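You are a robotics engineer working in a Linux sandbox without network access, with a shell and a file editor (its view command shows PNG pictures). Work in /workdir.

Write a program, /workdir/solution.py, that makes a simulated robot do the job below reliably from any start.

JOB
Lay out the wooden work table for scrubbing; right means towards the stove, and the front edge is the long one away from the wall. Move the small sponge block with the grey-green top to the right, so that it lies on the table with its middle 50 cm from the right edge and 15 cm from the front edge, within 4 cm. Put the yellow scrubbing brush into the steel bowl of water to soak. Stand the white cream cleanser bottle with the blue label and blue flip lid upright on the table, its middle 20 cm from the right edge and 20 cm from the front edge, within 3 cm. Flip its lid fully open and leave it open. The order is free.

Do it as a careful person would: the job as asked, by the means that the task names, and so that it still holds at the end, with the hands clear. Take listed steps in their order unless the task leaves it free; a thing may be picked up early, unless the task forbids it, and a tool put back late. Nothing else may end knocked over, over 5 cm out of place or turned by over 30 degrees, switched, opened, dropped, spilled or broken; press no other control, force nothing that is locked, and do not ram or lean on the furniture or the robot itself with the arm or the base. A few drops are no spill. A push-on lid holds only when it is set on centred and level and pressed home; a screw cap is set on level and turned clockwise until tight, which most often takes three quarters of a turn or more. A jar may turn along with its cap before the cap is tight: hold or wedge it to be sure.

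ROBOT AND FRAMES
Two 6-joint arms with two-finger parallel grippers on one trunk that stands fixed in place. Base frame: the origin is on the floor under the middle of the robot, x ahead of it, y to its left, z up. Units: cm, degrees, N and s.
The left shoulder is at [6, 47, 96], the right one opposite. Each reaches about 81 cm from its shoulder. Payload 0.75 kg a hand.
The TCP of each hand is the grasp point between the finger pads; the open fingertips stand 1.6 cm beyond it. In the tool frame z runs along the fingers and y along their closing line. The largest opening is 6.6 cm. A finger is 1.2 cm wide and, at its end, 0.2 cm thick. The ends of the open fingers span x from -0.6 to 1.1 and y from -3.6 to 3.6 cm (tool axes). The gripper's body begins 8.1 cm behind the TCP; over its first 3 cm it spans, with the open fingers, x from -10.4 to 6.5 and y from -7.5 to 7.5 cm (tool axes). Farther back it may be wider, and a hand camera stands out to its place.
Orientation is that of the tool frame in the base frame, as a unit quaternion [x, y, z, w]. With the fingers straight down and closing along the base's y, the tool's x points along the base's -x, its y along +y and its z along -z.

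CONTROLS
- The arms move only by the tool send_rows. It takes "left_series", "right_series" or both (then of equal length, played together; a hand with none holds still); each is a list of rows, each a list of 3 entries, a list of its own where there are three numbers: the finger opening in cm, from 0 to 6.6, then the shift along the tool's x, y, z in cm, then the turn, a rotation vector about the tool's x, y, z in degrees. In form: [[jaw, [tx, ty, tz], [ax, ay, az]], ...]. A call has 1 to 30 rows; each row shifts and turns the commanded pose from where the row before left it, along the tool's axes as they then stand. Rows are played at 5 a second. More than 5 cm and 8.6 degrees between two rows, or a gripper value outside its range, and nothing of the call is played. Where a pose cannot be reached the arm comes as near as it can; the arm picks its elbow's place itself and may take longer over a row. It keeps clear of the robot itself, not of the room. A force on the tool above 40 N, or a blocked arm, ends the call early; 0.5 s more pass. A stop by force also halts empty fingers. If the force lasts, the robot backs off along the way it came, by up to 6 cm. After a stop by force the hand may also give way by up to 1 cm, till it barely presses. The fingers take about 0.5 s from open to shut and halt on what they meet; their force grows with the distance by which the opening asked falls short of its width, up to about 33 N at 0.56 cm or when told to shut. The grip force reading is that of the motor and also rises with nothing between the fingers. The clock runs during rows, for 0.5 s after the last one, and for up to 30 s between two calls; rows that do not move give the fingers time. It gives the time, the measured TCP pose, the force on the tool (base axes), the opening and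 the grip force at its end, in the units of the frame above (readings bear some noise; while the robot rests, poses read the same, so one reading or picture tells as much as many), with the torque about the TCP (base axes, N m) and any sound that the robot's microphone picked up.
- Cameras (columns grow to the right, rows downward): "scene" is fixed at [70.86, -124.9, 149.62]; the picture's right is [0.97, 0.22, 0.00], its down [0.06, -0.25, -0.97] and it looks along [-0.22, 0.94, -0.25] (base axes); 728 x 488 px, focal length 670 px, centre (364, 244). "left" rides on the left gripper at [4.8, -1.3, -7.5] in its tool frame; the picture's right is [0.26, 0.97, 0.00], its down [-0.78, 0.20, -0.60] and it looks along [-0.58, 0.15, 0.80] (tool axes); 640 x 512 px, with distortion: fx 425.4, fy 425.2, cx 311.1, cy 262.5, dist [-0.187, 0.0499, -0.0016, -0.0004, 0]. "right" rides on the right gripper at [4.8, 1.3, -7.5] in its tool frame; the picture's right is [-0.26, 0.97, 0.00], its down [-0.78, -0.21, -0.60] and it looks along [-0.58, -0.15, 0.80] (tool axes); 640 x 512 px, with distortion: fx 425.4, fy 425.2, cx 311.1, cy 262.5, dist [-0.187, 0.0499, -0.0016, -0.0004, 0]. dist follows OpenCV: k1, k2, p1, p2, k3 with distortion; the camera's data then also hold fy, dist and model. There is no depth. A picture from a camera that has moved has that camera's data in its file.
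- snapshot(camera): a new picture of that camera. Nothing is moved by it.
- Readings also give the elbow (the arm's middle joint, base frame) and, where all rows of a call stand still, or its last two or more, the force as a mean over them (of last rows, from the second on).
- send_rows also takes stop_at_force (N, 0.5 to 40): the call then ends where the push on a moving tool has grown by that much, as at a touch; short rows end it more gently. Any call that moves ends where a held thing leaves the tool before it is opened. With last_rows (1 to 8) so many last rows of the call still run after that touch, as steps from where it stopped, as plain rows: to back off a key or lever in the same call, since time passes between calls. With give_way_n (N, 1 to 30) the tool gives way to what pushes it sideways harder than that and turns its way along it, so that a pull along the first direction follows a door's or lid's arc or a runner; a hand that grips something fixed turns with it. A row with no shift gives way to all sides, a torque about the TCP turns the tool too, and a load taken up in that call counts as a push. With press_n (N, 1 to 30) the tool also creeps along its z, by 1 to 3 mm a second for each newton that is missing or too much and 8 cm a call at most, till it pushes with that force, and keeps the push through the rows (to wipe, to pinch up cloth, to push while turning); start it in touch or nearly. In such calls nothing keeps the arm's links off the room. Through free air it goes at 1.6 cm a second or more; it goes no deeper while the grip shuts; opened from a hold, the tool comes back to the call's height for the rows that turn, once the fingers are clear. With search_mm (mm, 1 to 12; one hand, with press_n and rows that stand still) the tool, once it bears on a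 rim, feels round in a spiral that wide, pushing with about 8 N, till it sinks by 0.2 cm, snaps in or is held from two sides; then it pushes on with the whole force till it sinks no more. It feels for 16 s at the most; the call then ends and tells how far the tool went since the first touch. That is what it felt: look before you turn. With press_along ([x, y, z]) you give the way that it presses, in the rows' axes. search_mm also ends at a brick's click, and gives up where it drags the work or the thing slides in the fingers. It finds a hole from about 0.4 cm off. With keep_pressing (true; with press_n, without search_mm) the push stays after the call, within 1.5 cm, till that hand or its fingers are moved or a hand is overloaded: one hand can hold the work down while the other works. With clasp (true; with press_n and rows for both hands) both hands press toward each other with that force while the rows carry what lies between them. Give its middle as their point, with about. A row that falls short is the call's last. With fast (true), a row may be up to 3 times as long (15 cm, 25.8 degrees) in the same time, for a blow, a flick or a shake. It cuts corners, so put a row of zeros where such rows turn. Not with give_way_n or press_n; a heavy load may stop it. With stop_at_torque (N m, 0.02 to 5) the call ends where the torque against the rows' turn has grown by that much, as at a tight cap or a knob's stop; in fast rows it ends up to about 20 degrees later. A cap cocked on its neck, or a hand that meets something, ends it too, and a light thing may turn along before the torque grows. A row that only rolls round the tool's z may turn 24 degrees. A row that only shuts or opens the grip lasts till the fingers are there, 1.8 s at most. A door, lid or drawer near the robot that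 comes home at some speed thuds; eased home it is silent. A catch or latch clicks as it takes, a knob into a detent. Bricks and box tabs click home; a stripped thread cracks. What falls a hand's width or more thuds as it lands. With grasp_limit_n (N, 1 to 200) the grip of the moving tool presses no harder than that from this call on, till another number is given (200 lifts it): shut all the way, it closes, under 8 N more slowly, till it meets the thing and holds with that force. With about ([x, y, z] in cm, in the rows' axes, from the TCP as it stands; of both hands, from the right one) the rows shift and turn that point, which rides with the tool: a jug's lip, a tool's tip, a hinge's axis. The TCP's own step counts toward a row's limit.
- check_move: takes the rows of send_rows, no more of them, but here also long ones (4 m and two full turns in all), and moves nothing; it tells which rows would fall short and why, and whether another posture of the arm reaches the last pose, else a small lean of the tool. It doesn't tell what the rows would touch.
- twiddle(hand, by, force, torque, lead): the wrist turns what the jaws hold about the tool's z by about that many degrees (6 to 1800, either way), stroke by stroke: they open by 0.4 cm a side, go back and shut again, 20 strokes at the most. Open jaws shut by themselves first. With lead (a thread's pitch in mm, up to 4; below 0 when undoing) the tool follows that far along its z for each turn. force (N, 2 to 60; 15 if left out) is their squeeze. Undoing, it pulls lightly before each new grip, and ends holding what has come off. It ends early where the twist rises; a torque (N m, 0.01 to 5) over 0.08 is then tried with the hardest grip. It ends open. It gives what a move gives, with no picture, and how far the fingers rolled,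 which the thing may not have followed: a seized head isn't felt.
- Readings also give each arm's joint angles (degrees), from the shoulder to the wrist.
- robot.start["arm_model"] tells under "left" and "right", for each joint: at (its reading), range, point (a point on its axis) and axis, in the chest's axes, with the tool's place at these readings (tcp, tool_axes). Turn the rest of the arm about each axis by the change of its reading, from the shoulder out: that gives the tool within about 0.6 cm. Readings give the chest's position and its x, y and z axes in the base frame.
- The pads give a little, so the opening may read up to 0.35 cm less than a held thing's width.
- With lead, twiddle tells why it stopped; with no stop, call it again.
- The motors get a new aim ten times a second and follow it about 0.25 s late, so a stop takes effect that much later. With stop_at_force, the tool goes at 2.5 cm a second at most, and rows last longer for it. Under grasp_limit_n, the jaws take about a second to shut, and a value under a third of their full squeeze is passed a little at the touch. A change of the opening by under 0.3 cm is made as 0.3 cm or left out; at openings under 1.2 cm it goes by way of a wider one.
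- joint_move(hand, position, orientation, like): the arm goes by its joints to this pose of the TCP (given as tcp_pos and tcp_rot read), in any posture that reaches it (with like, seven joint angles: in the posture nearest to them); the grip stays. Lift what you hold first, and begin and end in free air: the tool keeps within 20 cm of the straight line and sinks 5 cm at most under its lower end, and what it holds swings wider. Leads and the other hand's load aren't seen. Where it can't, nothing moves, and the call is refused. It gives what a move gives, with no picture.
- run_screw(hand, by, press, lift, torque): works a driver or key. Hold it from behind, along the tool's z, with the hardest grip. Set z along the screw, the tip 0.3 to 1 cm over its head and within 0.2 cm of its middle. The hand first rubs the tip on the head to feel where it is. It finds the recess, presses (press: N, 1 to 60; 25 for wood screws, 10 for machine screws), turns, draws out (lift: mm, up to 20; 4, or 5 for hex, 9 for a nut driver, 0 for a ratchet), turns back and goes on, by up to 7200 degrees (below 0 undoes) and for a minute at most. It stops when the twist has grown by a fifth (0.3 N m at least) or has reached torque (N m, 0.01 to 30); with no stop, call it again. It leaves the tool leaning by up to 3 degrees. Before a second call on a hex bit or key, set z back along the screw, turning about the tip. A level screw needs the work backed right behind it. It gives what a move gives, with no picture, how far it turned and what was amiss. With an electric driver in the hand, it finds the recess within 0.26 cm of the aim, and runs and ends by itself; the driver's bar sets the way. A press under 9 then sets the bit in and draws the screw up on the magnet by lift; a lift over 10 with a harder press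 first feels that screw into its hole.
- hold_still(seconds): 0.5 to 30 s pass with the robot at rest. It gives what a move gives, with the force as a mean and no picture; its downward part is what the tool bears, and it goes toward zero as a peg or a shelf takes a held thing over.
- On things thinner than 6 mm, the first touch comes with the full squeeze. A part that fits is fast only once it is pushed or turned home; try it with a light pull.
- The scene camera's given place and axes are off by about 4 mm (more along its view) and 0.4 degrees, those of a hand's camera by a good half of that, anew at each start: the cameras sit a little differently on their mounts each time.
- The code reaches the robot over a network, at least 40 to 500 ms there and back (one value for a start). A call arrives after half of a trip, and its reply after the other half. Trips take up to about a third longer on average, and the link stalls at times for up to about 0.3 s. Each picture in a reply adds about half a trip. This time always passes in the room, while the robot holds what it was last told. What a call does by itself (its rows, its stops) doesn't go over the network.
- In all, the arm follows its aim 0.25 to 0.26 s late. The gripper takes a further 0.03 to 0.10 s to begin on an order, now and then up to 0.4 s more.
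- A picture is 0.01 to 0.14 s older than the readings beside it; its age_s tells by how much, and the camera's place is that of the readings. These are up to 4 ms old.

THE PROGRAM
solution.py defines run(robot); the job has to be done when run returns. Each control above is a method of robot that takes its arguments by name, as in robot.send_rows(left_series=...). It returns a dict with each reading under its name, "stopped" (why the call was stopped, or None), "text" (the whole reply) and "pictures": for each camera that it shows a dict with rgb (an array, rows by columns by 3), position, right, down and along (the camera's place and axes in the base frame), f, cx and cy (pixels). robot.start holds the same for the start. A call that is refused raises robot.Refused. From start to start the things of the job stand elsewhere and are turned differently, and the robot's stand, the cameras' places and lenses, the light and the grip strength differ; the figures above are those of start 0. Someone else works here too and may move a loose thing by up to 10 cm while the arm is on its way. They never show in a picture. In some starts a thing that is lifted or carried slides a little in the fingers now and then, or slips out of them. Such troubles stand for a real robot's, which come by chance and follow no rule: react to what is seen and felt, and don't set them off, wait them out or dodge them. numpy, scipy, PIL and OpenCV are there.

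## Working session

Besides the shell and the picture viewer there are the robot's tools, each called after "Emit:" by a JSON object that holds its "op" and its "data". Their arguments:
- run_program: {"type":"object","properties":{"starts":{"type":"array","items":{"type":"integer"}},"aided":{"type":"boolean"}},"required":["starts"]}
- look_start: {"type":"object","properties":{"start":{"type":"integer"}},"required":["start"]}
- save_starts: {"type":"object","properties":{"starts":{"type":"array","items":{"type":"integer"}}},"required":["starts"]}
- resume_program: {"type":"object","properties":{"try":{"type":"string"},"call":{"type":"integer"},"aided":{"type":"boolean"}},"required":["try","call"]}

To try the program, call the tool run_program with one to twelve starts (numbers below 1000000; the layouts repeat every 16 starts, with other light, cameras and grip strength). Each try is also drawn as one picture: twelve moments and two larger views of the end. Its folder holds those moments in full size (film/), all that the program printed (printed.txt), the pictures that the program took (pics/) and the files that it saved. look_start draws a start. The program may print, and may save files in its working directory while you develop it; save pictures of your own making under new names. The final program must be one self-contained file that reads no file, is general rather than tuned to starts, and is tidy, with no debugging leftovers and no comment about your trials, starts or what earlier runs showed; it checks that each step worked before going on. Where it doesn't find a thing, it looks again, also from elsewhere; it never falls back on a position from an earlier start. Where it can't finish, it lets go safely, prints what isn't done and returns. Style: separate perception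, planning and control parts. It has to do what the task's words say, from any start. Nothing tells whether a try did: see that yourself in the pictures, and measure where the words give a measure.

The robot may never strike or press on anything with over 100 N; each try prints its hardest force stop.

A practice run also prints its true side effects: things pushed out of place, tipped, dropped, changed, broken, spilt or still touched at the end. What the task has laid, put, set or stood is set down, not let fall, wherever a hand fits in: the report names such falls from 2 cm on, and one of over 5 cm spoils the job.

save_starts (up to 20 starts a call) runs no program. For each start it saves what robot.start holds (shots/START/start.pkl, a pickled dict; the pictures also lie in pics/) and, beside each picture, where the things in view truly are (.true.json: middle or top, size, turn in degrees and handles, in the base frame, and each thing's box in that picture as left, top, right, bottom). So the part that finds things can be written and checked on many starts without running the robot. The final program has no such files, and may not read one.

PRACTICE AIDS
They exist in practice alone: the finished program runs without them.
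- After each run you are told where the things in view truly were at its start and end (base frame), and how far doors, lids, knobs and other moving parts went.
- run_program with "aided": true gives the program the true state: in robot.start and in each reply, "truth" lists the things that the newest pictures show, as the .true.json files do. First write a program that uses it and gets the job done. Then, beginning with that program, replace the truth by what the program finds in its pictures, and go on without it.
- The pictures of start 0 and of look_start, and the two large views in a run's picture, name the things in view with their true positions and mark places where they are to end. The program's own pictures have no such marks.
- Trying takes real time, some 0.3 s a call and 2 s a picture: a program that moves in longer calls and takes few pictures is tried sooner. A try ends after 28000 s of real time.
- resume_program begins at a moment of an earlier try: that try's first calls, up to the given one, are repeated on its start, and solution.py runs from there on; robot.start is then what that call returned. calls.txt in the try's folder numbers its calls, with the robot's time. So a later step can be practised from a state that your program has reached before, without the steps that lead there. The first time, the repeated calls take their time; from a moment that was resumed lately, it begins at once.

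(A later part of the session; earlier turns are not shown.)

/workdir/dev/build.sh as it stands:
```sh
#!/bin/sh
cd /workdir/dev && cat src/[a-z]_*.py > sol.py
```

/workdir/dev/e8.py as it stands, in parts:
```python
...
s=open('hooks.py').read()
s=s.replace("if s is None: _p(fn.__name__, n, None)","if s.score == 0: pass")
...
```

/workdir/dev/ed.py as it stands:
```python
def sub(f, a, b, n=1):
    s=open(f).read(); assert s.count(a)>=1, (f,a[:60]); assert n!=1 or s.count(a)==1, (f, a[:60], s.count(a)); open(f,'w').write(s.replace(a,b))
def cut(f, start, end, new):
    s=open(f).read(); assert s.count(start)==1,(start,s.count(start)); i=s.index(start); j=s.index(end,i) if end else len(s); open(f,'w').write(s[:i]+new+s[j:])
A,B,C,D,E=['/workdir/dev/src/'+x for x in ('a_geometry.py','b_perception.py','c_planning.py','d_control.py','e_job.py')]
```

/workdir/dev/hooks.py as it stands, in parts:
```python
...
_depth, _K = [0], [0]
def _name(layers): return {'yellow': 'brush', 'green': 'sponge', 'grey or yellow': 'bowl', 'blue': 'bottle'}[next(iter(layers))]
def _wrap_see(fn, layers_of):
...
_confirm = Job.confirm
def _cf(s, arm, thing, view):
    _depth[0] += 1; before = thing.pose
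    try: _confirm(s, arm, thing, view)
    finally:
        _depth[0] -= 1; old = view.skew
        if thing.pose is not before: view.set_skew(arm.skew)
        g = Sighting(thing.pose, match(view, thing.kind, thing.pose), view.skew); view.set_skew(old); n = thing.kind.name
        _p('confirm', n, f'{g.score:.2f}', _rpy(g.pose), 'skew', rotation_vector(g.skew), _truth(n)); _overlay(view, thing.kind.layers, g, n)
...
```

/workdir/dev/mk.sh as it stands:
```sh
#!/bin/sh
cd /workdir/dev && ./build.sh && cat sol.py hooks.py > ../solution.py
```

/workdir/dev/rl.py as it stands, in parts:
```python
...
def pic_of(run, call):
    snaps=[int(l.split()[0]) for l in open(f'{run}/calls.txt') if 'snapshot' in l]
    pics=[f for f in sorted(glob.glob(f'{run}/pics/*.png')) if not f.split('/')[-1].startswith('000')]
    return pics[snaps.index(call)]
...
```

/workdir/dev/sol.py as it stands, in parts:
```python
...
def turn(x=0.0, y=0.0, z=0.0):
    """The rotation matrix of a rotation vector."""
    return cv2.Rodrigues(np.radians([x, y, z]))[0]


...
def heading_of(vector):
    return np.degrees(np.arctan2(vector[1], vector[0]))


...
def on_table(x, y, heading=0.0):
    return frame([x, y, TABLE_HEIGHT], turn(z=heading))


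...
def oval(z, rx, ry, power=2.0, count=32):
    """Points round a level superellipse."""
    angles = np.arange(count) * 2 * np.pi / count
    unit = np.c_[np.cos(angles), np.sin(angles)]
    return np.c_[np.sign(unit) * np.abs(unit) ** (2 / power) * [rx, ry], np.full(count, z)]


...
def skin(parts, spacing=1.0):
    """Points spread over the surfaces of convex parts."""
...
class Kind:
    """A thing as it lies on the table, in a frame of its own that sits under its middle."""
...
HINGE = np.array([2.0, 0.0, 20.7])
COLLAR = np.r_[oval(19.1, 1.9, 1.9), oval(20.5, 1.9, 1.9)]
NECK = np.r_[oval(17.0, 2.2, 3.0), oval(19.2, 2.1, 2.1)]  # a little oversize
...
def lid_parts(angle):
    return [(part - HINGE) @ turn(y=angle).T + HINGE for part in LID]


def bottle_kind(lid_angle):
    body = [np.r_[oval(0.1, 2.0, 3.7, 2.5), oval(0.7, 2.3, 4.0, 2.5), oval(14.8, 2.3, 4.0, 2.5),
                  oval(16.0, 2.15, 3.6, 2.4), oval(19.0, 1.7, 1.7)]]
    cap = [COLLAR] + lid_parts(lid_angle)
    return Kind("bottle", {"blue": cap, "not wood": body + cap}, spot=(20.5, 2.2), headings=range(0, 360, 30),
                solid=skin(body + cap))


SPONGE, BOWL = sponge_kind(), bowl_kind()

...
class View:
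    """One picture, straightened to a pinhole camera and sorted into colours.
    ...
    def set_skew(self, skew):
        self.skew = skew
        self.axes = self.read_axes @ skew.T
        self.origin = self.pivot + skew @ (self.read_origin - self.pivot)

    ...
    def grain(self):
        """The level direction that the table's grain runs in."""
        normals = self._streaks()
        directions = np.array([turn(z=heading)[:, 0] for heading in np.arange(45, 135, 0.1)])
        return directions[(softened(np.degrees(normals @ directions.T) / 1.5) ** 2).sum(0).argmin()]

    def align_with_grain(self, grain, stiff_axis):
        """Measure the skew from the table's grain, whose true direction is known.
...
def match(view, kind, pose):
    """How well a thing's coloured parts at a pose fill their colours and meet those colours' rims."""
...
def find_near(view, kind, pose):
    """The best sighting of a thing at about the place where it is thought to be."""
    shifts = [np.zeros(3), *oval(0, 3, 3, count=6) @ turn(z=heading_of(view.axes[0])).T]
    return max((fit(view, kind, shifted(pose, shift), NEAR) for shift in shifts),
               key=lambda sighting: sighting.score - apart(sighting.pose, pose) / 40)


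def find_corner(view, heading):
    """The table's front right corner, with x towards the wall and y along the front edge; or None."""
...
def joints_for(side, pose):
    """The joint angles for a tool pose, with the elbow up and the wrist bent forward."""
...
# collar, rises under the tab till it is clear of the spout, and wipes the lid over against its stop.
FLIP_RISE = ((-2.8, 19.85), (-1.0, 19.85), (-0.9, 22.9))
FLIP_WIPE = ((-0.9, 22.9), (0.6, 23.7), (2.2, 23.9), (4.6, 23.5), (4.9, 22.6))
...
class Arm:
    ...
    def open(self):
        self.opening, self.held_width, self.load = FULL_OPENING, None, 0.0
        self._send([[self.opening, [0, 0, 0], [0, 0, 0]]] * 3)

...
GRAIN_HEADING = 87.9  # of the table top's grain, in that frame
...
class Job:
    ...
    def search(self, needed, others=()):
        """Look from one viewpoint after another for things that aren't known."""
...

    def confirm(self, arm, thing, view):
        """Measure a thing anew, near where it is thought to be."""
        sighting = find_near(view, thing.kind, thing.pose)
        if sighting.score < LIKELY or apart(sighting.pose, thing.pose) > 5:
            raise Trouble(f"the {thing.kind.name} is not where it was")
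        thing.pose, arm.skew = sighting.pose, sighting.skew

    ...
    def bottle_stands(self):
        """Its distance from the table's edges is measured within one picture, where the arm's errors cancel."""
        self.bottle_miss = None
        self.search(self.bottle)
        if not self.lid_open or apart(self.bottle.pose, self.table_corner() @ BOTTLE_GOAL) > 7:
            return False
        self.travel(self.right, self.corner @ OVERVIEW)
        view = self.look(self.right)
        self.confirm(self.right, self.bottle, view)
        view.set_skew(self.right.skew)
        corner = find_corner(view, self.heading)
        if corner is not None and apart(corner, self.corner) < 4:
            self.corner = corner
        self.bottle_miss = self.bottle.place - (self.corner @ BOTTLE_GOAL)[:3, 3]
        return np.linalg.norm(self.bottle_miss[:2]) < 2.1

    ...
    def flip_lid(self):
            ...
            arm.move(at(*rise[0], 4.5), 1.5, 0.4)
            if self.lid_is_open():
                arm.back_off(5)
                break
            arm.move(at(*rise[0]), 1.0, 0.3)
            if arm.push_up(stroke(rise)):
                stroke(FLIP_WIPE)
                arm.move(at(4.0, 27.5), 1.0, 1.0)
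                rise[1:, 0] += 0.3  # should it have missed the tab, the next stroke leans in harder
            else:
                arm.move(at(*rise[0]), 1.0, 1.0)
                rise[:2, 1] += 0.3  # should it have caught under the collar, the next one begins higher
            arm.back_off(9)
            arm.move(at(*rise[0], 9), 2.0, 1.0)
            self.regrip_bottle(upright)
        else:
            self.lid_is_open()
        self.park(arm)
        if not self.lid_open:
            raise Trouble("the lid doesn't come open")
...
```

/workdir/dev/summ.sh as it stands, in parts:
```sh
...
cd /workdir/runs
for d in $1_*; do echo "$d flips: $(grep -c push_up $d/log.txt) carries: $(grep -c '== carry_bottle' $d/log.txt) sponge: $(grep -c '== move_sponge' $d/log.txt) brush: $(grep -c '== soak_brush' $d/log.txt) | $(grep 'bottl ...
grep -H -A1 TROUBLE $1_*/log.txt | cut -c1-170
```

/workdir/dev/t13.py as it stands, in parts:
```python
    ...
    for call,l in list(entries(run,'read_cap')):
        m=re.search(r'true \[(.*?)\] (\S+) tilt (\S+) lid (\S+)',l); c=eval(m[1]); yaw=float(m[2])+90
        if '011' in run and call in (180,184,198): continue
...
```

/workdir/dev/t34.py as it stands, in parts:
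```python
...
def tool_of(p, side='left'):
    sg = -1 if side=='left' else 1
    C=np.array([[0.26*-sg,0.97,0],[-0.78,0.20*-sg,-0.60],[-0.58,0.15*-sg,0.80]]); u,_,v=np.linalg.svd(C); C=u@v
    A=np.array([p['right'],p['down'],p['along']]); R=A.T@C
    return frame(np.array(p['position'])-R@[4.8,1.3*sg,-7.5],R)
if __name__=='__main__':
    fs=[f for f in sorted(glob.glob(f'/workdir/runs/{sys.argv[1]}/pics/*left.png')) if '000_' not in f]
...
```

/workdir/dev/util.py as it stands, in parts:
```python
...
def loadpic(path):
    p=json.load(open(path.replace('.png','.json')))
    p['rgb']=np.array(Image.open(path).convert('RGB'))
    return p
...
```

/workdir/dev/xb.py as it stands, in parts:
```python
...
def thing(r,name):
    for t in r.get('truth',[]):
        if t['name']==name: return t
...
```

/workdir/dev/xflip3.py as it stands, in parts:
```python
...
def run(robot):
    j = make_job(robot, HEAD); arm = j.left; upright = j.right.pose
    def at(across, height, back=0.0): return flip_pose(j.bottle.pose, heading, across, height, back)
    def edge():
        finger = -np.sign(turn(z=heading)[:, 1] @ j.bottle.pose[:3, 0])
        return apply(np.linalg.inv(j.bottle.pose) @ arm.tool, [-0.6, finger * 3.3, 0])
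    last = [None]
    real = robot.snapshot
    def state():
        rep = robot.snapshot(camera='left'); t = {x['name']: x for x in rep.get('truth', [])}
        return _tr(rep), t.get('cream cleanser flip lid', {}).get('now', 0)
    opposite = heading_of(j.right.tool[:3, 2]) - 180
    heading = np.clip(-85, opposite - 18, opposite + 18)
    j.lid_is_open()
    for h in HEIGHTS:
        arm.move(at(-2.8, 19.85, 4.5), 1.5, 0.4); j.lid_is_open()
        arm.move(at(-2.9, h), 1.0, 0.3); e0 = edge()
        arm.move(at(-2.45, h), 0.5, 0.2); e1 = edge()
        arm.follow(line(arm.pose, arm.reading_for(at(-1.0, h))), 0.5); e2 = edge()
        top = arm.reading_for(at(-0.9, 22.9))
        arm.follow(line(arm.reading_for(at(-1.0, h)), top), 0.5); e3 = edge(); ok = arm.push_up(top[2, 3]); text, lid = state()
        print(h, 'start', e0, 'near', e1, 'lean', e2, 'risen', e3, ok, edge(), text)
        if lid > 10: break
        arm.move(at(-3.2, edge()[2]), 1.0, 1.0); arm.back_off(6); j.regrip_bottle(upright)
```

Emit:
{"op": "resume_program", "data": {"try": "047_start57", "call": 91, "aided": true}}

```text
start 57: the program ran to its end; ended at 311 s after 83 calls; force stops 0; side effects: cream is still touched; cream lid is still touched; picture: runs/050_start57/film.png
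truly, at the start (base frame, cm): white scrub sponge middle [41.0, 48.5, 91.4]; scrubbing brush middle [31.1, -24.3, 94.2], turned 5.0 degrees; steel mixing bowl middle [62.2, 27.7, 95.0], turned 3.0 degrees; cream cleanser middle [46.8, -1.4, 100.3], turned -90.0 degrees; cream cleanser flip lid middle [46.8, -1.4, 111.0], turned to -0.0 degrees (shut 0.0, open 150.0)
truly, at the end (base frame, cm): white scrub sponge middle [41.0, 48.5, 91.4]; work table top [61.0, 23.5, 90.0], turned -90.0 degrees; scrubbing brush middle [62.1, 27.8, 97.6], turned -23.0 degrees; steel mixing bowl middle [62.2, 27.7, 95.0], turned 3.0 degrees; cream cleanser middle [45.5, -4.2, 100.3], turned -82.0 degrees; cream cleanser flip lid middle [46.6, -3.9, 112.6], turned to 54.6 degrees (shut 0.0, open 150.0); blue microfiber cloth middle [67.7, -15.9, 90.6], its own corners [[61.2, -33.3, 90.3], [62.5, -33.2, 91.0], [58.1, -1.3, 90.9], [57.9, -1.2, 90.3]], 52% lying open; cooktop spray trigger middle [81.9, -26.2, 111.1], turned to -0.0 degrees (shut 0.0, open 24.0); kitchen cleaner spray bottle trigger middle [92.5, -3.4, 112.5], turned to -0.0 degrees (shut 0.0, open 20.0)
truly, parts that move: cream cleanser flip lid turns from 0 (shut) to 150 (open) degrees: -0 at the start, -0 to 54.6 on the way, 54.6 at the end; cooktop spray trigger turns from 0 (shut) to 24 (open) degrees: -0 at the start, -0 to -0 on the way, -0 at the end; kitchen cleaner spray bottle trigger turns from 0 (shut) to 20 (open) degrees: -0 at the start, -0 to -0 on the way, -0 at the end
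20.6 start [-2.71  0.28 20.37] near [-2.32  0.2  20.47] lean [-1.98 -0.14 20.26] risen [-1.25 -0.15 22.12] True [-0.03  0.37 23.  ] bottle [45.5, -3.5, 100.3] tilt 0 lid -0.0
20.35 start [-2.82  0.33 20.33] near [-2.55  0.37 20.32] lean [-1.87 -0.24 20.4 ] risen [-1.45 -0.12 21.71] True [-0.13  0.52 23.1 ] bottle [45.6, -3.7, 100.3] tilt 0 lid -0.0
20.1 start [-2.98  0.22 19.92] near [-2.49  0.31 20.27] lean [-1.9  -0.22 20.29] risen [-1.36 -0.11 21.8 ] True [ 0.    0.45 23.06] bottle [45.5, -3.9, 100.3] tilt 0 lid -0.0
19.85 start [-2.97  0.32 19.61] near [-2.28  0.22 19.41] lean [-1.68 -0.28 19.77] risen [-0.63  0.25 21.98] True [-0.04  0.47 22.84] bottle [45.5, -4.2, 100.3] tilt 0 lid 54.6
```

```bash
cd /workdir/dev; (cat sol.py xflip3.py; echo "HEAD=8; HEIGHTS=np.arange(17.2,20,0.3)") > ../solution.py
```

```text
(no output)
```

Emit:
{"op": "resume_program", "data": {"try": "047_start57", "call": 91, "aided": true}}

```text
start 57: the program ran to its end; ended at 215 s after 16 calls; force stops 0; side effects: cream is still touched; picture: runs/051_start57/film.png
truly, at the start (base frame, cm): white scrub sponge middle [41.0, 48.5, 91.4]; scrubbing brush middle [31.1, -24.3, 94.2], turned 5.0 degrees; steel mixing bowl middle [62.2, 27.7, 95.0], turned 3.0 degrees; cream cleanser middle [46.8, -1.4, 100.3], turned -90.0 degrees; cream cleanser flip lid middle [46.8, -1.4, 111.0], turned to -0.0 degrees (shut 0.0, open 150.0)
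truly, at the end (base frame, cm): white scrub sponge middle [41.0, 48.5, 91.4]; work table top [61.0, 23.5, 90.0], turned -90.0 degrees; scrubbing brush middle [62.1, 27.8, 97.6], turned -23.0 degrees; steel mixing bowl middle [62.2, 27.7, 95.0], turned 3.0 degrees; cream cleanser middle [45.5, -3.5, 100.3], turned -82.0 degrees; cream cleanser flip lid middle [46.5, -3.4, 112.4], turned to 48.8 degrees (shut 0.0, open 150.0); blue microfiber cloth middle [67.7, -15.9, 90.6], its own corners [[61.2, -33.3, 90.3], [62.5, -33.2, 91.0], [58.1, -1.3, 90.9], [57.9, -1.2, 90.3]], 52% lying open; cooktop spray trigger middle [81.9, -26.2, 111.1], turned to -0.0 degrees (shut 0.0, open 24.0); kitchen cleaner spray bottle trigger middle [92.5, -3.4, 112.5], turned to -0.0 degrees (shut 0.0, open 20.0)
truly, parts that move: cream cleanser flip lid turns from 0 (shut) to 150 (open) degrees: -0 at the start, -0 to 48.8 on the way, 48.8 at the end; cooktop spray trigger turns from 0 (shut) to 24 (open) degrees: -0 at the start, -0 to -0 on the way, -0 at the end; kitchen cleaner spray bottle trigger turns from 0 (shut) to 20 (open) degrees: -0 at the start, -0 to -0 on the way, -0 at the end
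17.2 start [-2.76  0.41 16.92] near [-2.39  0.26 17.02] lean [-1.46 -0.04 16.95] risen [-1.05 -0.05 21.18] True [-0.49  0.25 22.93] bottle [45.5, -3.5, 100.3] tilt 0 lid 48.8
```

```bash
cd /workdir/dev; cat > t36.py <<'EOF'
import re, glob, sys
from multiprocessing import Pool
from t34 import *
def pic_of(run, call):
    snaps=[int(l.split()[0]) for l in open(f'{run}/calls.txt') if 'snapshot' in l]
    pics=[f for f in sorted(glob.glob(f'{run}/pics/*.png')) if not f.split('/')[-1].startswith('000')]
    return pics[snaps.index(call)]
K=bottle_kind(150); body=K.layers['not wood'][:1]; cap=K.layers['blue']
KB=Kind('bottle',{'not wood':body},covers=tuple(cap))
def cases():
    for run in sorted(glob.glob('/workdir/runs/0[2-4]*_start*')):
        try: L=open(run+'/log.txt').read().split('\n')
        except FileNotFoundError: continue
        m=[re.search(r'true \[(.*?)\]',l) for l in L if 'sponge' in l and 'true [' in l]
        if not m: continue
        sx,sy,_=map(float,m[0].group(1).split(',')); 
        if min(abs(sx-41),abs(sx-46))>0.3 or min(abs(sy-48.5),abs(sy-43.5))>0.3: continue
        corner=np.array([sx-17,sy-86]); n=0
        for i,l in enumerate(L):
            if 'route right to' in l and '133.7]' in l:
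                c=next((x for x in L[i+1:i+4] if 'confirm bottle' in x and 'true [' in x),None)
                if c and n<2:
                    n+=1; t=re.search(r'true \[(.*?)\] (\S+)',c); yield run,int(c[1:c.index(']')]),np.array(list(map(float,t.group(1).split(',')))),float(t.group(2)),corner
def one(case):
    run,call,t,yaw,corner=case
    try: p=loadpic(pic_of(run,call))
    except Exception as e: return None
    g=View(loadpic(run+'/pics/000_scene.png')).grain(); T=tool_of(p,'right'); v=View(p,None,T); v.align_with_grain(g,turn(z=joints_for('right',T)[0])[:,1])
    rng=np.random.default_rng(call); guess=on_table(*(t[:2]+rng.normal(0,1,2)),yaw+90+rng.normal(0,4)); out=[]; sk=v.skew
    for k in (K,KB):
        v.set_skew(sk); s=find_near(v,k,guess); v.set_skew(s.skew); c=find_corner(v,heading_of(g)-GRAIN_HEADING)
        out+=[s.score,*((s.pose-c)[:2,3]-(t[:2]-corner) if c is not None else (np.nan,np.nan))]
    return run.split('/')[-1],call,np.array(out)
if __name__=='__main__':
    R=[r for r in Pool(6).map(one,list(cases())) if r]
    A=np.array([r[2] for r in R]); print(len(A))
    for r in R:
        if min(r[2][0],r[2][3])<0.7 or np.hypot(*r[2][4:6])>1 or np.hypot(*r[2][1:3])>1: print(*r)
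    print('mean',np.nanmean(A,0),'\nstd',np.nanstd(A,0),'\nmin',np.nanmin(A,0),'\nmax',np.nanmax(A,0))
EOF
time OMP_NUM_THREADS=1 python t36.py
```

```text
109
022_start48 135 [ 0.65 -0.52  0.13  0.94 -0.22  0.51]
022_start51 122 [ 0.61 -0.11  0.29  0.95 -0.34  0.15]
022_start51 150 [ 0.7  -0.25  0.36  0.95 -0.09  0.69]
022_start55 118 [ 0.52 -0.47  0.16  0.95 -0.59  0.13]
022_start57 140 [ 0.56 -0.27 -0.11  0.97 -0.41  0.19]
023_start63 134 [ 0.56 -0.15 -0.45  0.94 -0.42  0.07]
023_start63 169 [ 0.58 -0.51 -0.51  0.95 -0.37  0.31]
023_start64 100 [ 0.58 -0.25  0.26  0.93 -0.32 -0.02]
023_start66 101 [ 0.7  -0.37  0.05  0.96 -0.39 -0.13]
023_start71 119 [ 0.52 -0.18  0.05  0.94 -0.61  0.22]
024_start0 130 [ 0.52 -0.5   0.24  0.95 -0.59  0.38]
024_start9 145 [ 0.6  -0.21  0.12  0.95 -0.65  0.29]
027_start11 163 [ 0.68  0.15  0.18  0.95 -0.04  0.12]
030_start1017 122 [ 0.63 -0.35  0.12  0.95 -0.46 -0.22]
030_start1017 151 [ 0.67 -0.5  -0.22  0.95 -0.56 -0.2 ]
046_start51 164 [ 0.58 -0.19  0.38  0.95 -0.02  0.69]
046_start52 158 [ 0.59 -0.03 -0.01  0.97 -0.03  0.34]
046_start54 139 [ 0.62  0.01  0.29  0.94 -0.46  0.24]
046_start57 182 [ 0.69 -0.43  0.14  0.97 -0.13  0.34]
046_start63 133 [ 0.52 -0.44  0.09  0.94 -0.57  0.22]
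047_start54 109 [ 0.51 -0.43  0.19  0.89 -0.26  0.21]
047_start54 134 [ 0.64 -0.18 -0.04  0.96  0.12  0.23]
047_start55 125 [ 0.35 -1.17 -0.07  0.92 -0.83  0.35]
047_start55 133 [ 0.41 -0.53 -0.04  0.94 -0.41  0.17]
047_start59 109 [ 0.51 -0.07 -0.01  0.89  0.02  0.36]
047_start70 100 [ 0.69 -0.41  0.33  0.96 -0.25  0.43]
047_start70 124 [ 0.66 -0.36  0.27  0.96 -0.31  0.31]
047_start74 123 [ 0.47 -0.49  0.1   0.92 -0.56  0.09]
047_start74 139 [ 0.49 -0.09 -0.06  0.93 -0.54  0.07]
mean [ 0.75 -0.36  0.17  0.95 -0.3   0.24] 
std [0.12 0.2  0.2  0.01 0.23 0.21] 
min [ 0.35 -1.17 -0.51  0.89 -0.88 -0.38] 
max [0.92 0.15 0.67 0.97 0.25 0.71]
real	3m53.321s
user	7m36.519s
sys	0m3.393s
```

```bash
cd /workdir/dev; cp -r src old/src_047; python - <<'EOF'
from ed import *
cut(A, "def bottle_kind(lid_angle):", "SPONGE, BOWL =", '''def bottle_kind(lid_angle):
    cap = [COLLAR] + lid_parts(lid_angle)
    return Kind("bottle", {"blue": cap, "not wood": [FLASK] + cap}, spot=(20.5, 2.2), headings=range(0, 360, 30),
                solid=skin([FLASK] + cap))


# The open bottle told by its body alone, for views in which its cap may stand in front of something blue.
BOTTLE_BODY = Kind("bottle", {"not wood": [FLASK]}, covers=(COLLAR, *lid_parts(150)))
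''')
sub(A, '''COLLAR = np.r_''', '''FLASK = np.r_[oval(0.1, 2.0, 3.7, 2.5), oval(0.7, 2.3, 4.0, 2.5), oval(14.8, 2.3, 4.0, 2.5),
              oval(16.0, 2.15, 3.6, 2.4), oval(19.0, 1.7, 1.7)]
COLLAR = np.r_''')
sub(E, '''    def confirm(self, arm, thing, view):
        """Measure a thing anew, near where it is thought to be."""
        sighting = find_near(view, thing.kind, thing.pose)''', '''    def confirm(self, arm, thing, view, kind=None):
        """Measure a thing anew, near where it is thought to be."""
        sighting = find_near(view, kind or thing.kind, thing.pose)''')
sub(E, "self.confirm(self.right, self.bottle, view)", "self.confirm(self.right, self.bottle, view, BOTTLE_BODY)")
sub(C, "FLIP_RISE = ((-2.8, 19.85), (-1.0, 19.85), (-0.9, 22.9))", "FLIP_RISE = ((-2.8, 19.1), (-1.0, 19.1), (-0.9, 22.9))")
sub(E, '''                rise[1:, 0] += 0.3  # should it have missed the tab, the next stroke leans in harder
''', '''                rise[:2, 1] -= 0.5  # should it have missed the tab, the next stroke begins lower
                rise[1:, 0] += 0.2  # and leans in harder
''')
sub(E, "rise[:2, 1] += 0.3  # should it have caught", "rise[:2, 1] += 0.4  # should it have caught")
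sub('/workdir/dev/hooks.py', '''def _cf(s, arm, thing, view):
    _depth[0] += 1; before = thing.pose
    try: _confirm(s, arm, thing, view)''', '''def _cf(s, arm, thing, view, kind=None):
    _depth[0] += 1; before = thing.pose
    try: _confirm(s, arm, thing, view, kind)''')
sub('/workdir/dev/hooks.py', "match(view, thing.kind, thing.pose)", "match(view, kind or thing.kind, thing.pose)")
sub('/workdir/dev/hooks.py', "'blue': 'bottle'}", "'blue': 'bottle', 'not wood': 'bottle'}")
EOF
./build.sh; awk 'length>120' sol.py; sed -n '/^# The bottle.s x runs/,/^SPONGE, BOWL/p' sol.py
cat > hack_only_bottle.py <<'EOF'

# ---- practice only: the bottle alone ----
Job.sponge_lies = lambda s: True
Job.brush_soaks = lambda s: True
EOF
cat sol.py hack_only_bottle.py hooks.py > ../solution.py
```

```text
# The bottle's x runs from the lid's thumb tab to its hinge.
HINGE = np.array([2.0, 0.0, 20.7])
FLASK = np.r_[oval(0.1, 2.0, 3.7, 2.5), oval(0.7, 2.3, 4.0, 2.5), oval(14.8, 2.3, 4.0, 2.5),
              oval(16.0, 2.15, 3.6, 2.4), oval(19.0, 1.7, 1.7)]
COLLAR = np.r_[oval(19.1, 1.9, 1.9), oval(20.5, 1.9, 1.9)]
NECK = np.r_[oval(17.0, 2.2, 3.0), oval(19.2, 2.1, 2.1)]  # a little oversize
LID = [np.r_[oval(20.5, 1.9, 1.9), oval(21.4, 1.9, 1.9)], box((-2.35, -1.5), (-0.6, 0.6), (20.6, 20.9))]


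def lid_parts(angle):
    return [(part - HINGE) @ turn(y=angle).T + HINGE for part in LID]


def bottle_kind(lid_angle):
    cap = [COLLAR] + lid_parts(lid_angle)
    return Kind("bottle", {"blue": cap, "not wood": [FLASK] + cap}, spot=(20.5, 2.2), headings=range(0, 360, 30),
                solid=skin([FLASK] + cap))


# The open bottle told by its body alone, for views in which its cap may stand in front of something blue.
BOTTLE_BODY = Kind("bottle", {"not wood": [FLASK]}, covers=(COLLAR, *lid_parts(150)))
SPONGE, BOWL = sponge_kind(), bowl_kind()
```

```bash
cd /workdir/dev; ./mk.sh
```

```text
(no output)
```

Emit:
{"op": "run_program", "data": {"starts": [57,89,55,27,12,77,78,79,80,81,82,83], "aided": true}}

```text
start 57: the program ran to its end; ended at 368 s after 184 calls; force stops 0; side effects: none; picture: runs/052_start57/film.png
truly, at the start (base frame, cm): white scrub sponge middle [41.0, 48.5, 91.4]; scrubbing brush middle [31.1, -24.3, 94.2], turned 5.0 degrees; steel mixing bowl middle [62.2, 27.7, 95.0], turned 3.0 degrees; cream cleanser middle [46.8, -1.4, 100.3], turned -90.0 degrees; cream cleanser flip lid middle [46.8, -1.4, 111.0], turned to -0.0 degrees (shut 0.0, open 150.0)
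truly, at the end (base frame, cm): white scrub sponge middle [39.7, 12.1, 91.4]; scrubbing brush middle [62.1, 27.9, 97.7], turned -26.0 degrees; steel mixing bowl middle [62.1, 27.7, 95.0], turned 2.0 degrees; cream cleanser middle [45.2, -17.5, 100.3], turned -64.0 degrees; cream cleanser flip lid middle [48.8, -15.8, 111.4], turned to 150.0 degrees (shut 0.0, open 150.0)
truly, parts that move: cream cleanser flip lid turns from 0 (shut) to 150 (open) degrees: -0 at the start, -0 to 150 on the way, 150 at the end; cooktop spray trigger turns from 0 (shut) to 24 (open) degrees: -0 at the start, -0 to -0 on the way, -0 at the end; right table drawer slides from 0 (shut) to 360 (open) mm: 0 at the start, 0 to 0 on the way, 0 at the end; kitchen cleaner spray bottle trigger turns from 0 (shut) to 20 (open) degrees: -0 at the start, -0 to -0 on the way, -0 at the end
The table is laid out.

start 89: the program ran to its end; ended at 353 s after 161 calls; force stops 1, the hardest at 40 N; side effects: none; picture: runs/052_start89/film.png
truly, at the start (base frame, cm): white scrub sponge middle [41.0, 48.5, 91.4]; scrubbing brush middle [31.1, -24.3, 94.2], turned 5.0 degrees; steel mixing bowl middle [62.2, 27.7, 95.0], turned 3.0 degrees; cream cleanser middle [46.8, -1.4, 100.3], turned -90.0 degrees; cream cleanser flip lid middle [46.8, -1.4, 111.0], turned to -0.0 degrees (shut 0.0, open 150.0)
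truly, at the end (base frame, cm): white scrub sponge middle [38.9, 12.2, 91.4]; scrubbing brush middle [62.6, 28.1, 95.2], turned -23.0 degrees; steel mixing bowl middle [62.0, 27.9, 95.0], turned 1.0 degrees; cream cleanser middle [44.3, -18.4, 100.3], turned -64.0 degrees; cream cleanser flip lid middle [47.9, -16.6, 111.4], turned to 150.0 degrees (shut 0.0, open 150.0)
truly, parts that move: cream cleanser flip lid turns from 0 (shut) to 150 (open) degrees: -0 at the start, -0 to 150 on the way, 150 at the end; cooktop spray trigger turns from 0 (shut) to 24 (open) degrees: -0 at the start, -0 to -0 on the way, -0 at the end; right table drawer slides from 0 (shut) to 360 (open) mm: 0 at the start, 0 to 0 on the way, 0 at the end; kitchen cleaner spray bottle trigger turns from 0 (shut) to 20 (open) degrees: -0 at the start, -0 to -0 on the way, -0 at the end
stop 61 1 (left hand): the force on the tool passed its limit at 40 
brush: the arm is held up
The table is laid out.

start 55: the program ran to its end; ended at 403 s after 181 calls; force stops 0; side effects: none; picture: runs/052_start55/film.png
truly, at the start (base frame, cm): white scrub sponge middle [41.0, 48.5, 91.4]; scrubbing brush middle [38.7, -21.9, 94.2], turned -155.0 degrees; steel mixing bowl middle [57.4, 30.5, 95.0], turned -78.0 degrees; cream cleanser middle [51.5, -0.9, 100.3], turned -90.0 degrees; cream cleanser flip lid middle [51.5, -0.9, 111.0], turned to -0.0 degrees (shut 0.0, open 150.0)
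truly, at the end (base frame, cm): white scrub sponge middle [38.3, 11.3, 91.4]; scrubbing brush middle [57.4, 30.5, 97.6], turned 1.0 degrees; steel mixing bowl middle [57.4, 30.5, 95.0], turned -78.0 degrees; cream cleanser middle [43.1, -16.5, 100.3], turned -50.0 degrees; cream cleanser flip lid middle [46.1, -14.0, 111.4], turned to 150.0 degrees (shut 0.0, open 150.0)
truly, parts that move: cream cleanser flip lid turns from 0 (shut) to 150 (open) degrees: -0 at the start, -0 to 150 on the way, 150 at the end; cooktop spray trigger turns from 0 (shut) to 24 (open) degrees: -0 at the start, -0 to -0 on the way, -0 at the end; right table drawer slides from 0 (shut) to 360 (open) mm: 0 at the start, 0 to 0 on the way, 0 at the end; kitchen cleaner spray bottle trigger turns from 0 (shut) to 20 (open) degrees: -0 at the start, -0 to -0 on the way, -0 at the end
The table is laid out.

start 27: the program ran to its end; ended at 412 s after 162 calls; force stops 0; side effects: none; picture: runs/052_start27/film.png
truly, at the start (base frame, cm): white scrub sponge middle [41.0, 48.5, 91.4]; work table top [61.0, 23.5, 90.0], turned -90.0 degrees; scrubbing brush middle [33.6, -3.6, 94.2], turned -169.0 degrees; steel mixing bowl middle [52.0, 19.4, 95.0], turned -69.0 degrees; cream cleanser middle [49.1, -0.2, 100.3], turned -90.0 degrees; cream cleanser flip lid middle [49.1, -0.2, 111.0], turned to -0.0 degrees (shut 0.0, open 150.0)
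truly, at the end (base frame, cm): white scrub sponge middle [37.0, 11.9, 91.4]; work table top [61.0, 23.5, 90.0], turned -90.0 degrees; scrubbing brush middle [52.0, 19.4, 97.7], turned 0.0 degrees; steel mixing bowl middle [52.0, 19.4, 95.0], turned -69.0 degrees; cream cleanser middle [44.2, -18.2, 100.3], turned -56.0 degrees; cream cleanser flip lid middle [47.5, -16.0, 111.4], turned to 150.0 degrees (shut 0.0, open 150.0)
truly, parts that move: cream cleanser flip lid turns from 0 (shut) to 150 (open) degrees: -0 at the start, -0 to 150 on the way, 150 at the end; right table drawer slides from 0 (shut) to 360 (open) mm: 0 at the start, 0 to 0 on the way, 0 at the end; cooktop spray trigger turns from 0 (shut) to 24 (open) degrees: -0 at the start, -0 to -0 on the way, -0 at the end
brush: the brush is not where it was
The table is laid out.

start 12: the program ran to its end; ended at 361 s after 154 calls; force stops 0; side effects: none; picture: runs/052_start12/film.png
truly, at the start (base frame, cm): white scrub sponge middle [46.0, 43.5, 91.4]; scrubbing brush middle [53.7, -16.3, 94.2], turned 179.0 degrees; steel mixing bowl middle [61.3, 15.6, 95.0], turned 107.0 degrees; cream cleanser middle [55.8, -5.3, 100.3], turned -90.0 degrees; cream cleanser flip lid middle [55.8, -5.3, 111.0], turned to -0.0 degrees (shut 0.0, open 150.0)
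truly, at the end (base frame, cm): white scrub sponge middle [44.4, 7.7, 91.4]; scrubbing brush middle [61.1, 15.8, 97.6], turned -24.0 degrees; steel mixing bowl middle [61.3, 15.6, 95.0], turned 107.0 degrees; cream cleanser middle [47.7, -22.3, 100.3], turned -54.0 degrees; cream cleanser flip lid middle [50.9, -20.0, 111.4], turned to 150.0 degrees (shut 0.0, open 150.0)
truly, parts that move: cream cleanser flip lid turns from 0 (shut) to 150 (open) degrees: -0 at the start, -0 to 150 on the way, 150 at the end; cooktop spray trigger turns from 0 (shut) to 24 (open) degrees: -0 at the start, -0 to -0 on the way, -0 at the end; right table drawer slides from 0 (shut) to 360 (open) mm: 0 at the start, 0 to 0 on the way, 0 at the end
The table is laid out.

start 77: the program ran to its end; ended at 342 s after 156 calls; force stops 0; side effects: none; picture: runs/052_start77/film.png
truly, at the start (base frame, cm): white scrub sponge middle [41.0, 48.5, 91.4]; scrubbing brush middle [38.7, -14.8, 94.2], turned 36.0 degrees; steel mixing bowl middle [64.8, 23.1, 95.0], turned 128.0 degrees; cream cleanser middle [53.6, -0.1, 100.3], turned -90.0 degrees; cream cleanser flip lid middle [53.6, -0.1, 111.0], turned to -0.0 degrees (shut 0.0, open 150.0)
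truly, at the end (base frame, cm): white scrub sponge middle [38.8, 12.7, 91.4]; scrubbing brush middle [65.1, 23.0, 97.7], turned -23.0 degrees; steel mixing bowl middle [65.1, 23.0, 95.0], turned 128.0 degrees; cream cleanser middle [44.2, -18.3, 100.3], turned -44.0 degrees; cream cleanser flip lid middle [47.0, -15.4, 111.4], turned to 150.0 degrees (shut 0.0, open 150.0)
truly, parts that move: cream cleanser flip lid turns from 0 (shut) to 150 (open) degrees: -0 at the start, -0 to 150 on the way, 150 at the end; cooktop spray trigger turns from 0 (shut) to 24 (open) degrees: -0 at the start, -0 to -0 on the way, -0 at the end; right table drawer slides from 0 (shut) to 360 (open) mm: 0 at the start, 0 to 0 on the way, 0 at the end; kitchen cleaner spray bottle trigger turns from 0 (shut) to 20 (open) degrees: -0 at the start, -0 to -0 on the way, -0 at the end
The table is laid out.

start 78: the program ran to its end; ended at 358 s after 145 calls; force stops 0; side effects: none; picture: runs/052_start78/film.png
truly, at the start (base frame, cm): white scrub sponge middle [41.0, 48.5, 91.4]; work table top [61.0, 23.5, 90.0], turned -90.0 degrees; scrubbing brush middle [35.5, -2.7, 94.2], turned -27.0 degrees; steel mixing bowl middle [53.2, 21.6, 95.0], turned 149.0 degrees; cream cleanser middle [53.9, -0.9, 100.3], turned -90.0 degrees; cream cleanser flip lid middle [53.9, -0.9, 111.0], turned to -0.0 degrees (shut 0.0, open 150.0)
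truly, at the end (base frame, cm): white scrub sponge middle [38.8, 13.5, 91.4]; work table top [61.0, 23.5, 90.0], turned -90.0 degrees; scrubbing brush middle [53.1, 21.8, 97.6], turned -23.0 degrees; steel mixing bowl middle [53.2, 21.6, 95.0], turned 148.0 degrees; cream cleanser middle [43.7, -18.9, 100.3], turned -37.0 degrees; cream cleanser flip lid middle [46.0, -15.8, 111.4], turned to 150.0 degrees (shut 0.0, open 150.0)
truly, parts that move: cream cleanser flip lid turns from 0 (shut) to 150 (open) degrees: -0 at the start, -0 to 150 on the way, 150 at the end; cooktop spray trigger turns from 0 (shut) to 24 (open) degrees: -0 at the start, -0 to -0 on the way, -0 at the end; right table drawer slides from 0 (shut) to 360 (open) mm: 0 at the start, 0 to 0 on the way, 0 at the end; kitchen cleaner spray bottle trigger turns from 0 (shut) to 20 (open) degrees: -0 at the start, -0 to -0 on the way, -0 at the end
The table is laid out.

start 79: the program ran to its end; ended at 341 s after 154 calls; force stops 0; side effects: none; picture: runs/052_start79/film.png
truly, at the start (base frame, cm): white scrub sponge middle [41.0, 43.5, 91.4]; work table top [61.0, 18.5, 90.0], turned -90.0 degrees; scrubbing brush middle [49.6, -19.5, 94.2], turned 59.0 degrees; steel mixing bowl middle [66.0, 21.0, 95.0], turned 77.0 degrees; cream cleanser middle [51.7, -3.2, 100.3], turned -90.0 degrees; cream cleanser flip lid middle [51.7, -3.2, 111.0], turned to -0.0 degrees (shut 0.0, open 150.0); scouring pad middle [67.0, 48.5, 90.5]
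truly, at the end (base frame, cm): white scrub sponge middle [38.6, 7.7, 91.4]; scrubbing brush middle [65.8, 20.8, 97.6], turned -21.0 degrees; steel mixing bowl middle [66.0, 21.0, 95.0], turned 77.0 degrees; cream cleanser middle [44.7, -24.1, 100.3], turned -47.0 degrees; cream cleanser flip lid middle [47.6, -21.4, 111.4], turned to 150.0 degrees (shut 0.0, open 150.0)
truly, parts that move: cream cleanser flip lid turns from 0 (shut) to 150 (open) degrees: -0 at the start, -0 to 150 on the way, 150 at the end; cooktop spray trigger turns from 0 (shut) to 24 (open) degrees: -0 at the start, -0 to -0 on the way, -0 at the end; right table drawer slides from 0 (shut) to 360 (open) mm: 0 at the start, 0 to 0 on the way, 0 at the end; kitchen cleaner spray bottle trigger turns from 0 (shut) to 20 (open) degrees: -0 at the start, -0 to -0 on the way, -0 at the end
The table is laid out.

start 80: the program ran to its end; ended at 497 s after 207 calls; force stops 0; side effects: none; picture: runs/052_start80/film.png
truly, at the start (base frame, cm): white scrub sponge middle [41.0, 48.5, 91.4]; scrubbing brush middle [33.3, -7.9, 94.2], turned -24.0 degrees; steel mixing bowl middle [68.0, 26.4, 95.0], turned 91.0 degrees; cream cleanser middle [53.6, -1.7, 100.3], turned -90.0 degrees; cream cleanser flip lid middle [53.6, -1.7, 111.0], turned to -0.0 degrees (shut 0.0, open 150.0)
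truly, at the end (base frame, cm): white scrub sponge middle [39.0, 11.1, 91.4]; scrubbing brush middle [68.3, 26.5, 97.6], turned -11.0 degrees; steel mixing bowl middle [68.0, 26.4, 95.0], turned 91.0 degrees; cream cleanser middle [43.6, -16.8, 100.3], turned -56.0 degrees; cream cleanser flip lid middle [46.9, -14.6, 111.4], turned to 150.0 degrees (shut 0.0, open 150.0)
truly, parts that move: cream cleanser flip lid turns from 0 (shut) to 150 (open) degrees: -0 at the start, -0 to 150 on the way, 150 at the end; cooktop spray trigger turns from 0 (shut) to 24 (open) degrees: -0 at the start, -0 to -0 on the way, -0 at the end; right table drawer slides from 0 (shut) to 360 (open) mm: 0 at the start, 0 to 0 on the way, 0 at the end; kitchen cleaner spray bottle trigger turns from 0 (shut) to 20 (open) degrees: -0 at the start, -0 to -0 on the way, -0 at the end
brush: the brush is not where it was
The table is laid out.

start 81: the program ran to its end; ended at 447 s after 183 calls; force stops 0; side effects: none; picture: runs/052_start81/film.png
truly, at the start (base frame, cm): white scrub sponge middle [41.0, 48.5, 91.4]; scrubbing brush middle [32.4, -22.7, 94.2], turned 17.0 degrees; steel mixing bowl middle [59.8, 29.4, 95.0], turned 11.0 degrees; cream cleanser middle [50.1, 0.7, 100.3], turned -90.0 degrees; cream cleanser flip lid middle [50.1, 0.7, 111.0], turned to -0.0 degrees (shut 0.0, open 150.0)
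truly, at the end (base frame, cm): white scrub sponge middle [38.5, 11.9, 91.4]; scrubbing brush middle [60.0, 29.3, 97.6], turned -23.0 degrees; steel mixing bowl middle [59.8, 29.4, 95.0], turned 11.0 degrees; cream cleanser middle [44.8, -17.2, 100.3], turned -34.0 degrees; cream cleanser flip lid middle [46.9, -13.9, 111.4], turned to 150.0 degrees (shut 0.0, open 150.0)
truly, parts that move: cream cleanser flip lid turns from 0 (shut) to 150 (open) degrees: -0 at the start, -0 to 150 on the way, 150 at the end; cooktop spray trigger turns from 0 (shut) to 24 (open) degrees: -0 at the start, -0 to -0 on the way, -0 at the end; right table drawer slides from 0 (shut) to 360 (open) mm: 0 at the start, 0 to 0 on the way, 0 at the end; kitchen cleaner spray bottle trigger turns from 0 (shut) to 20 (open) degrees: -0 at the start, -0 to -0 on the way, -0 at the end
The table is laid out.

start 82: the program ran to its end; ended at 319 s after 148 calls; force stops 0; side effects: none; picture: runs/052_start82/film.png
truly, at the start (base frame, cm): white scrub sponge middle [41.0, 48.5, 91.4]; scrubbing brush middle [30.7, -13.0, 94.2], turned 72.0 degrees; steel mixing bowl middle [58.9, 21.7, 95.0], turned -155.0 degrees; cream cleanser middle [47.3, 0.1, 100.3], turned -90.0 degrees; cream cleanser flip lid middle [47.3, 0.1, 111.0], turned to -0.0 degrees (shut 0.0, open 150.0); left table drawer middle [48.2, 50.5, 76.7], slid to 0.0 (shut 0.0, open 36.0)
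truly, at the end (base frame, cm): white scrub sponge middle [40.9, 12.3, 91.4]; scrubbing brush middle [59.0, 21.8, 97.6], turned -20.0 degrees; steel mixing bowl middle [58.9, 21.7, 95.0], turned -155.0 degrees; cream cleanser middle [43.9, -18.8, 100.3], turned -57.0 degrees; cream cleanser flip lid middle [47.2, -16.7, 111.4], turned to 150.0 degrees (shut 0.0, open 150.0); left table drawer middle [48.2, 50.5, 76.7], slid to 0.0 (shut 0.0, open 36.0)
truly, parts that move: cream cleanser flip lid turns from 0 (shut) to 150 (open) degrees: -0 at the start, -0 to 150 on the way, 150 at the end; left table drawer slides from 0 (shut) to 360 (open) mm: 0 at the start, 0 to 0 on the way, 0 at the end; cooktop spray trigger turns from 0 (shut) to 24 (open) degrees: -0 at the start, -0 to -0 on the way, -0 at the end; right table drawer slides from 0 (shut) to 360 (open) mm: 0 at the start, 0 to 0 on the way, 0 at the end; kitchen cleaner spray bottle trigger turns from 0 (shut) to 20 (open) degrees: -0 at the start, -0 to -0 on the way, -0 at the end
The table is laid out.

start 83: the program ran to its end; ended at 344 s after 160 calls; force stops 0; side effects: none; picture: runs/052_start83/film.png
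truly, at the start (base frame, cm): white scrub sponge middle [46.0, 43.5, 91.4]; work table top [66.0, 18.5, 90.0], turned -90.0 degrees; scrubbing brush middle [49.1, -20.4, 94.2], turned -113.0 degrees; steel mixing bowl middle [69.8, 19.8, 95.0], turned 66.0 degrees; cream cleanser middle [51.4, -5.6, 100.3], turned -90.0 degrees; cream cleanser flip lid middle [51.4, -5.6, 111.0], turned to -0.0 degrees (shut 0.0, open 150.0)
truly, at the end (base frame, cm): white scrub sponge middle [43.7, 6.7, 91.4]; work table top [66.0, 18.5, 90.0], turned -90.0 degrees; scrubbing brush middle [70.0, 19.7, 97.6], turned -12.0 degrees; steel mixing bowl middle [69.8, 19.8, 95.0], turned 66.0 degrees; cream cleanser middle [49.3, -23.8, 100.3], turned -69.0 degrees; cream cleanser flip lid middle [52.9, -22.3, 111.4], turned to 150.0 degrees (shut 0.0, open 150.0)
truly, parts that move: cream cleanser flip lid turns from 0 (shut) to 150 (open) degrees: -0 at the start, -0 to 150 on the way, 150 at the end; kitchen cleaner spray bottle trigger turns from 0 (shut) to 20 (open) degrees: -0 at the start, -0 to -0 on the way, -0 at the end
The table is laid out.
```

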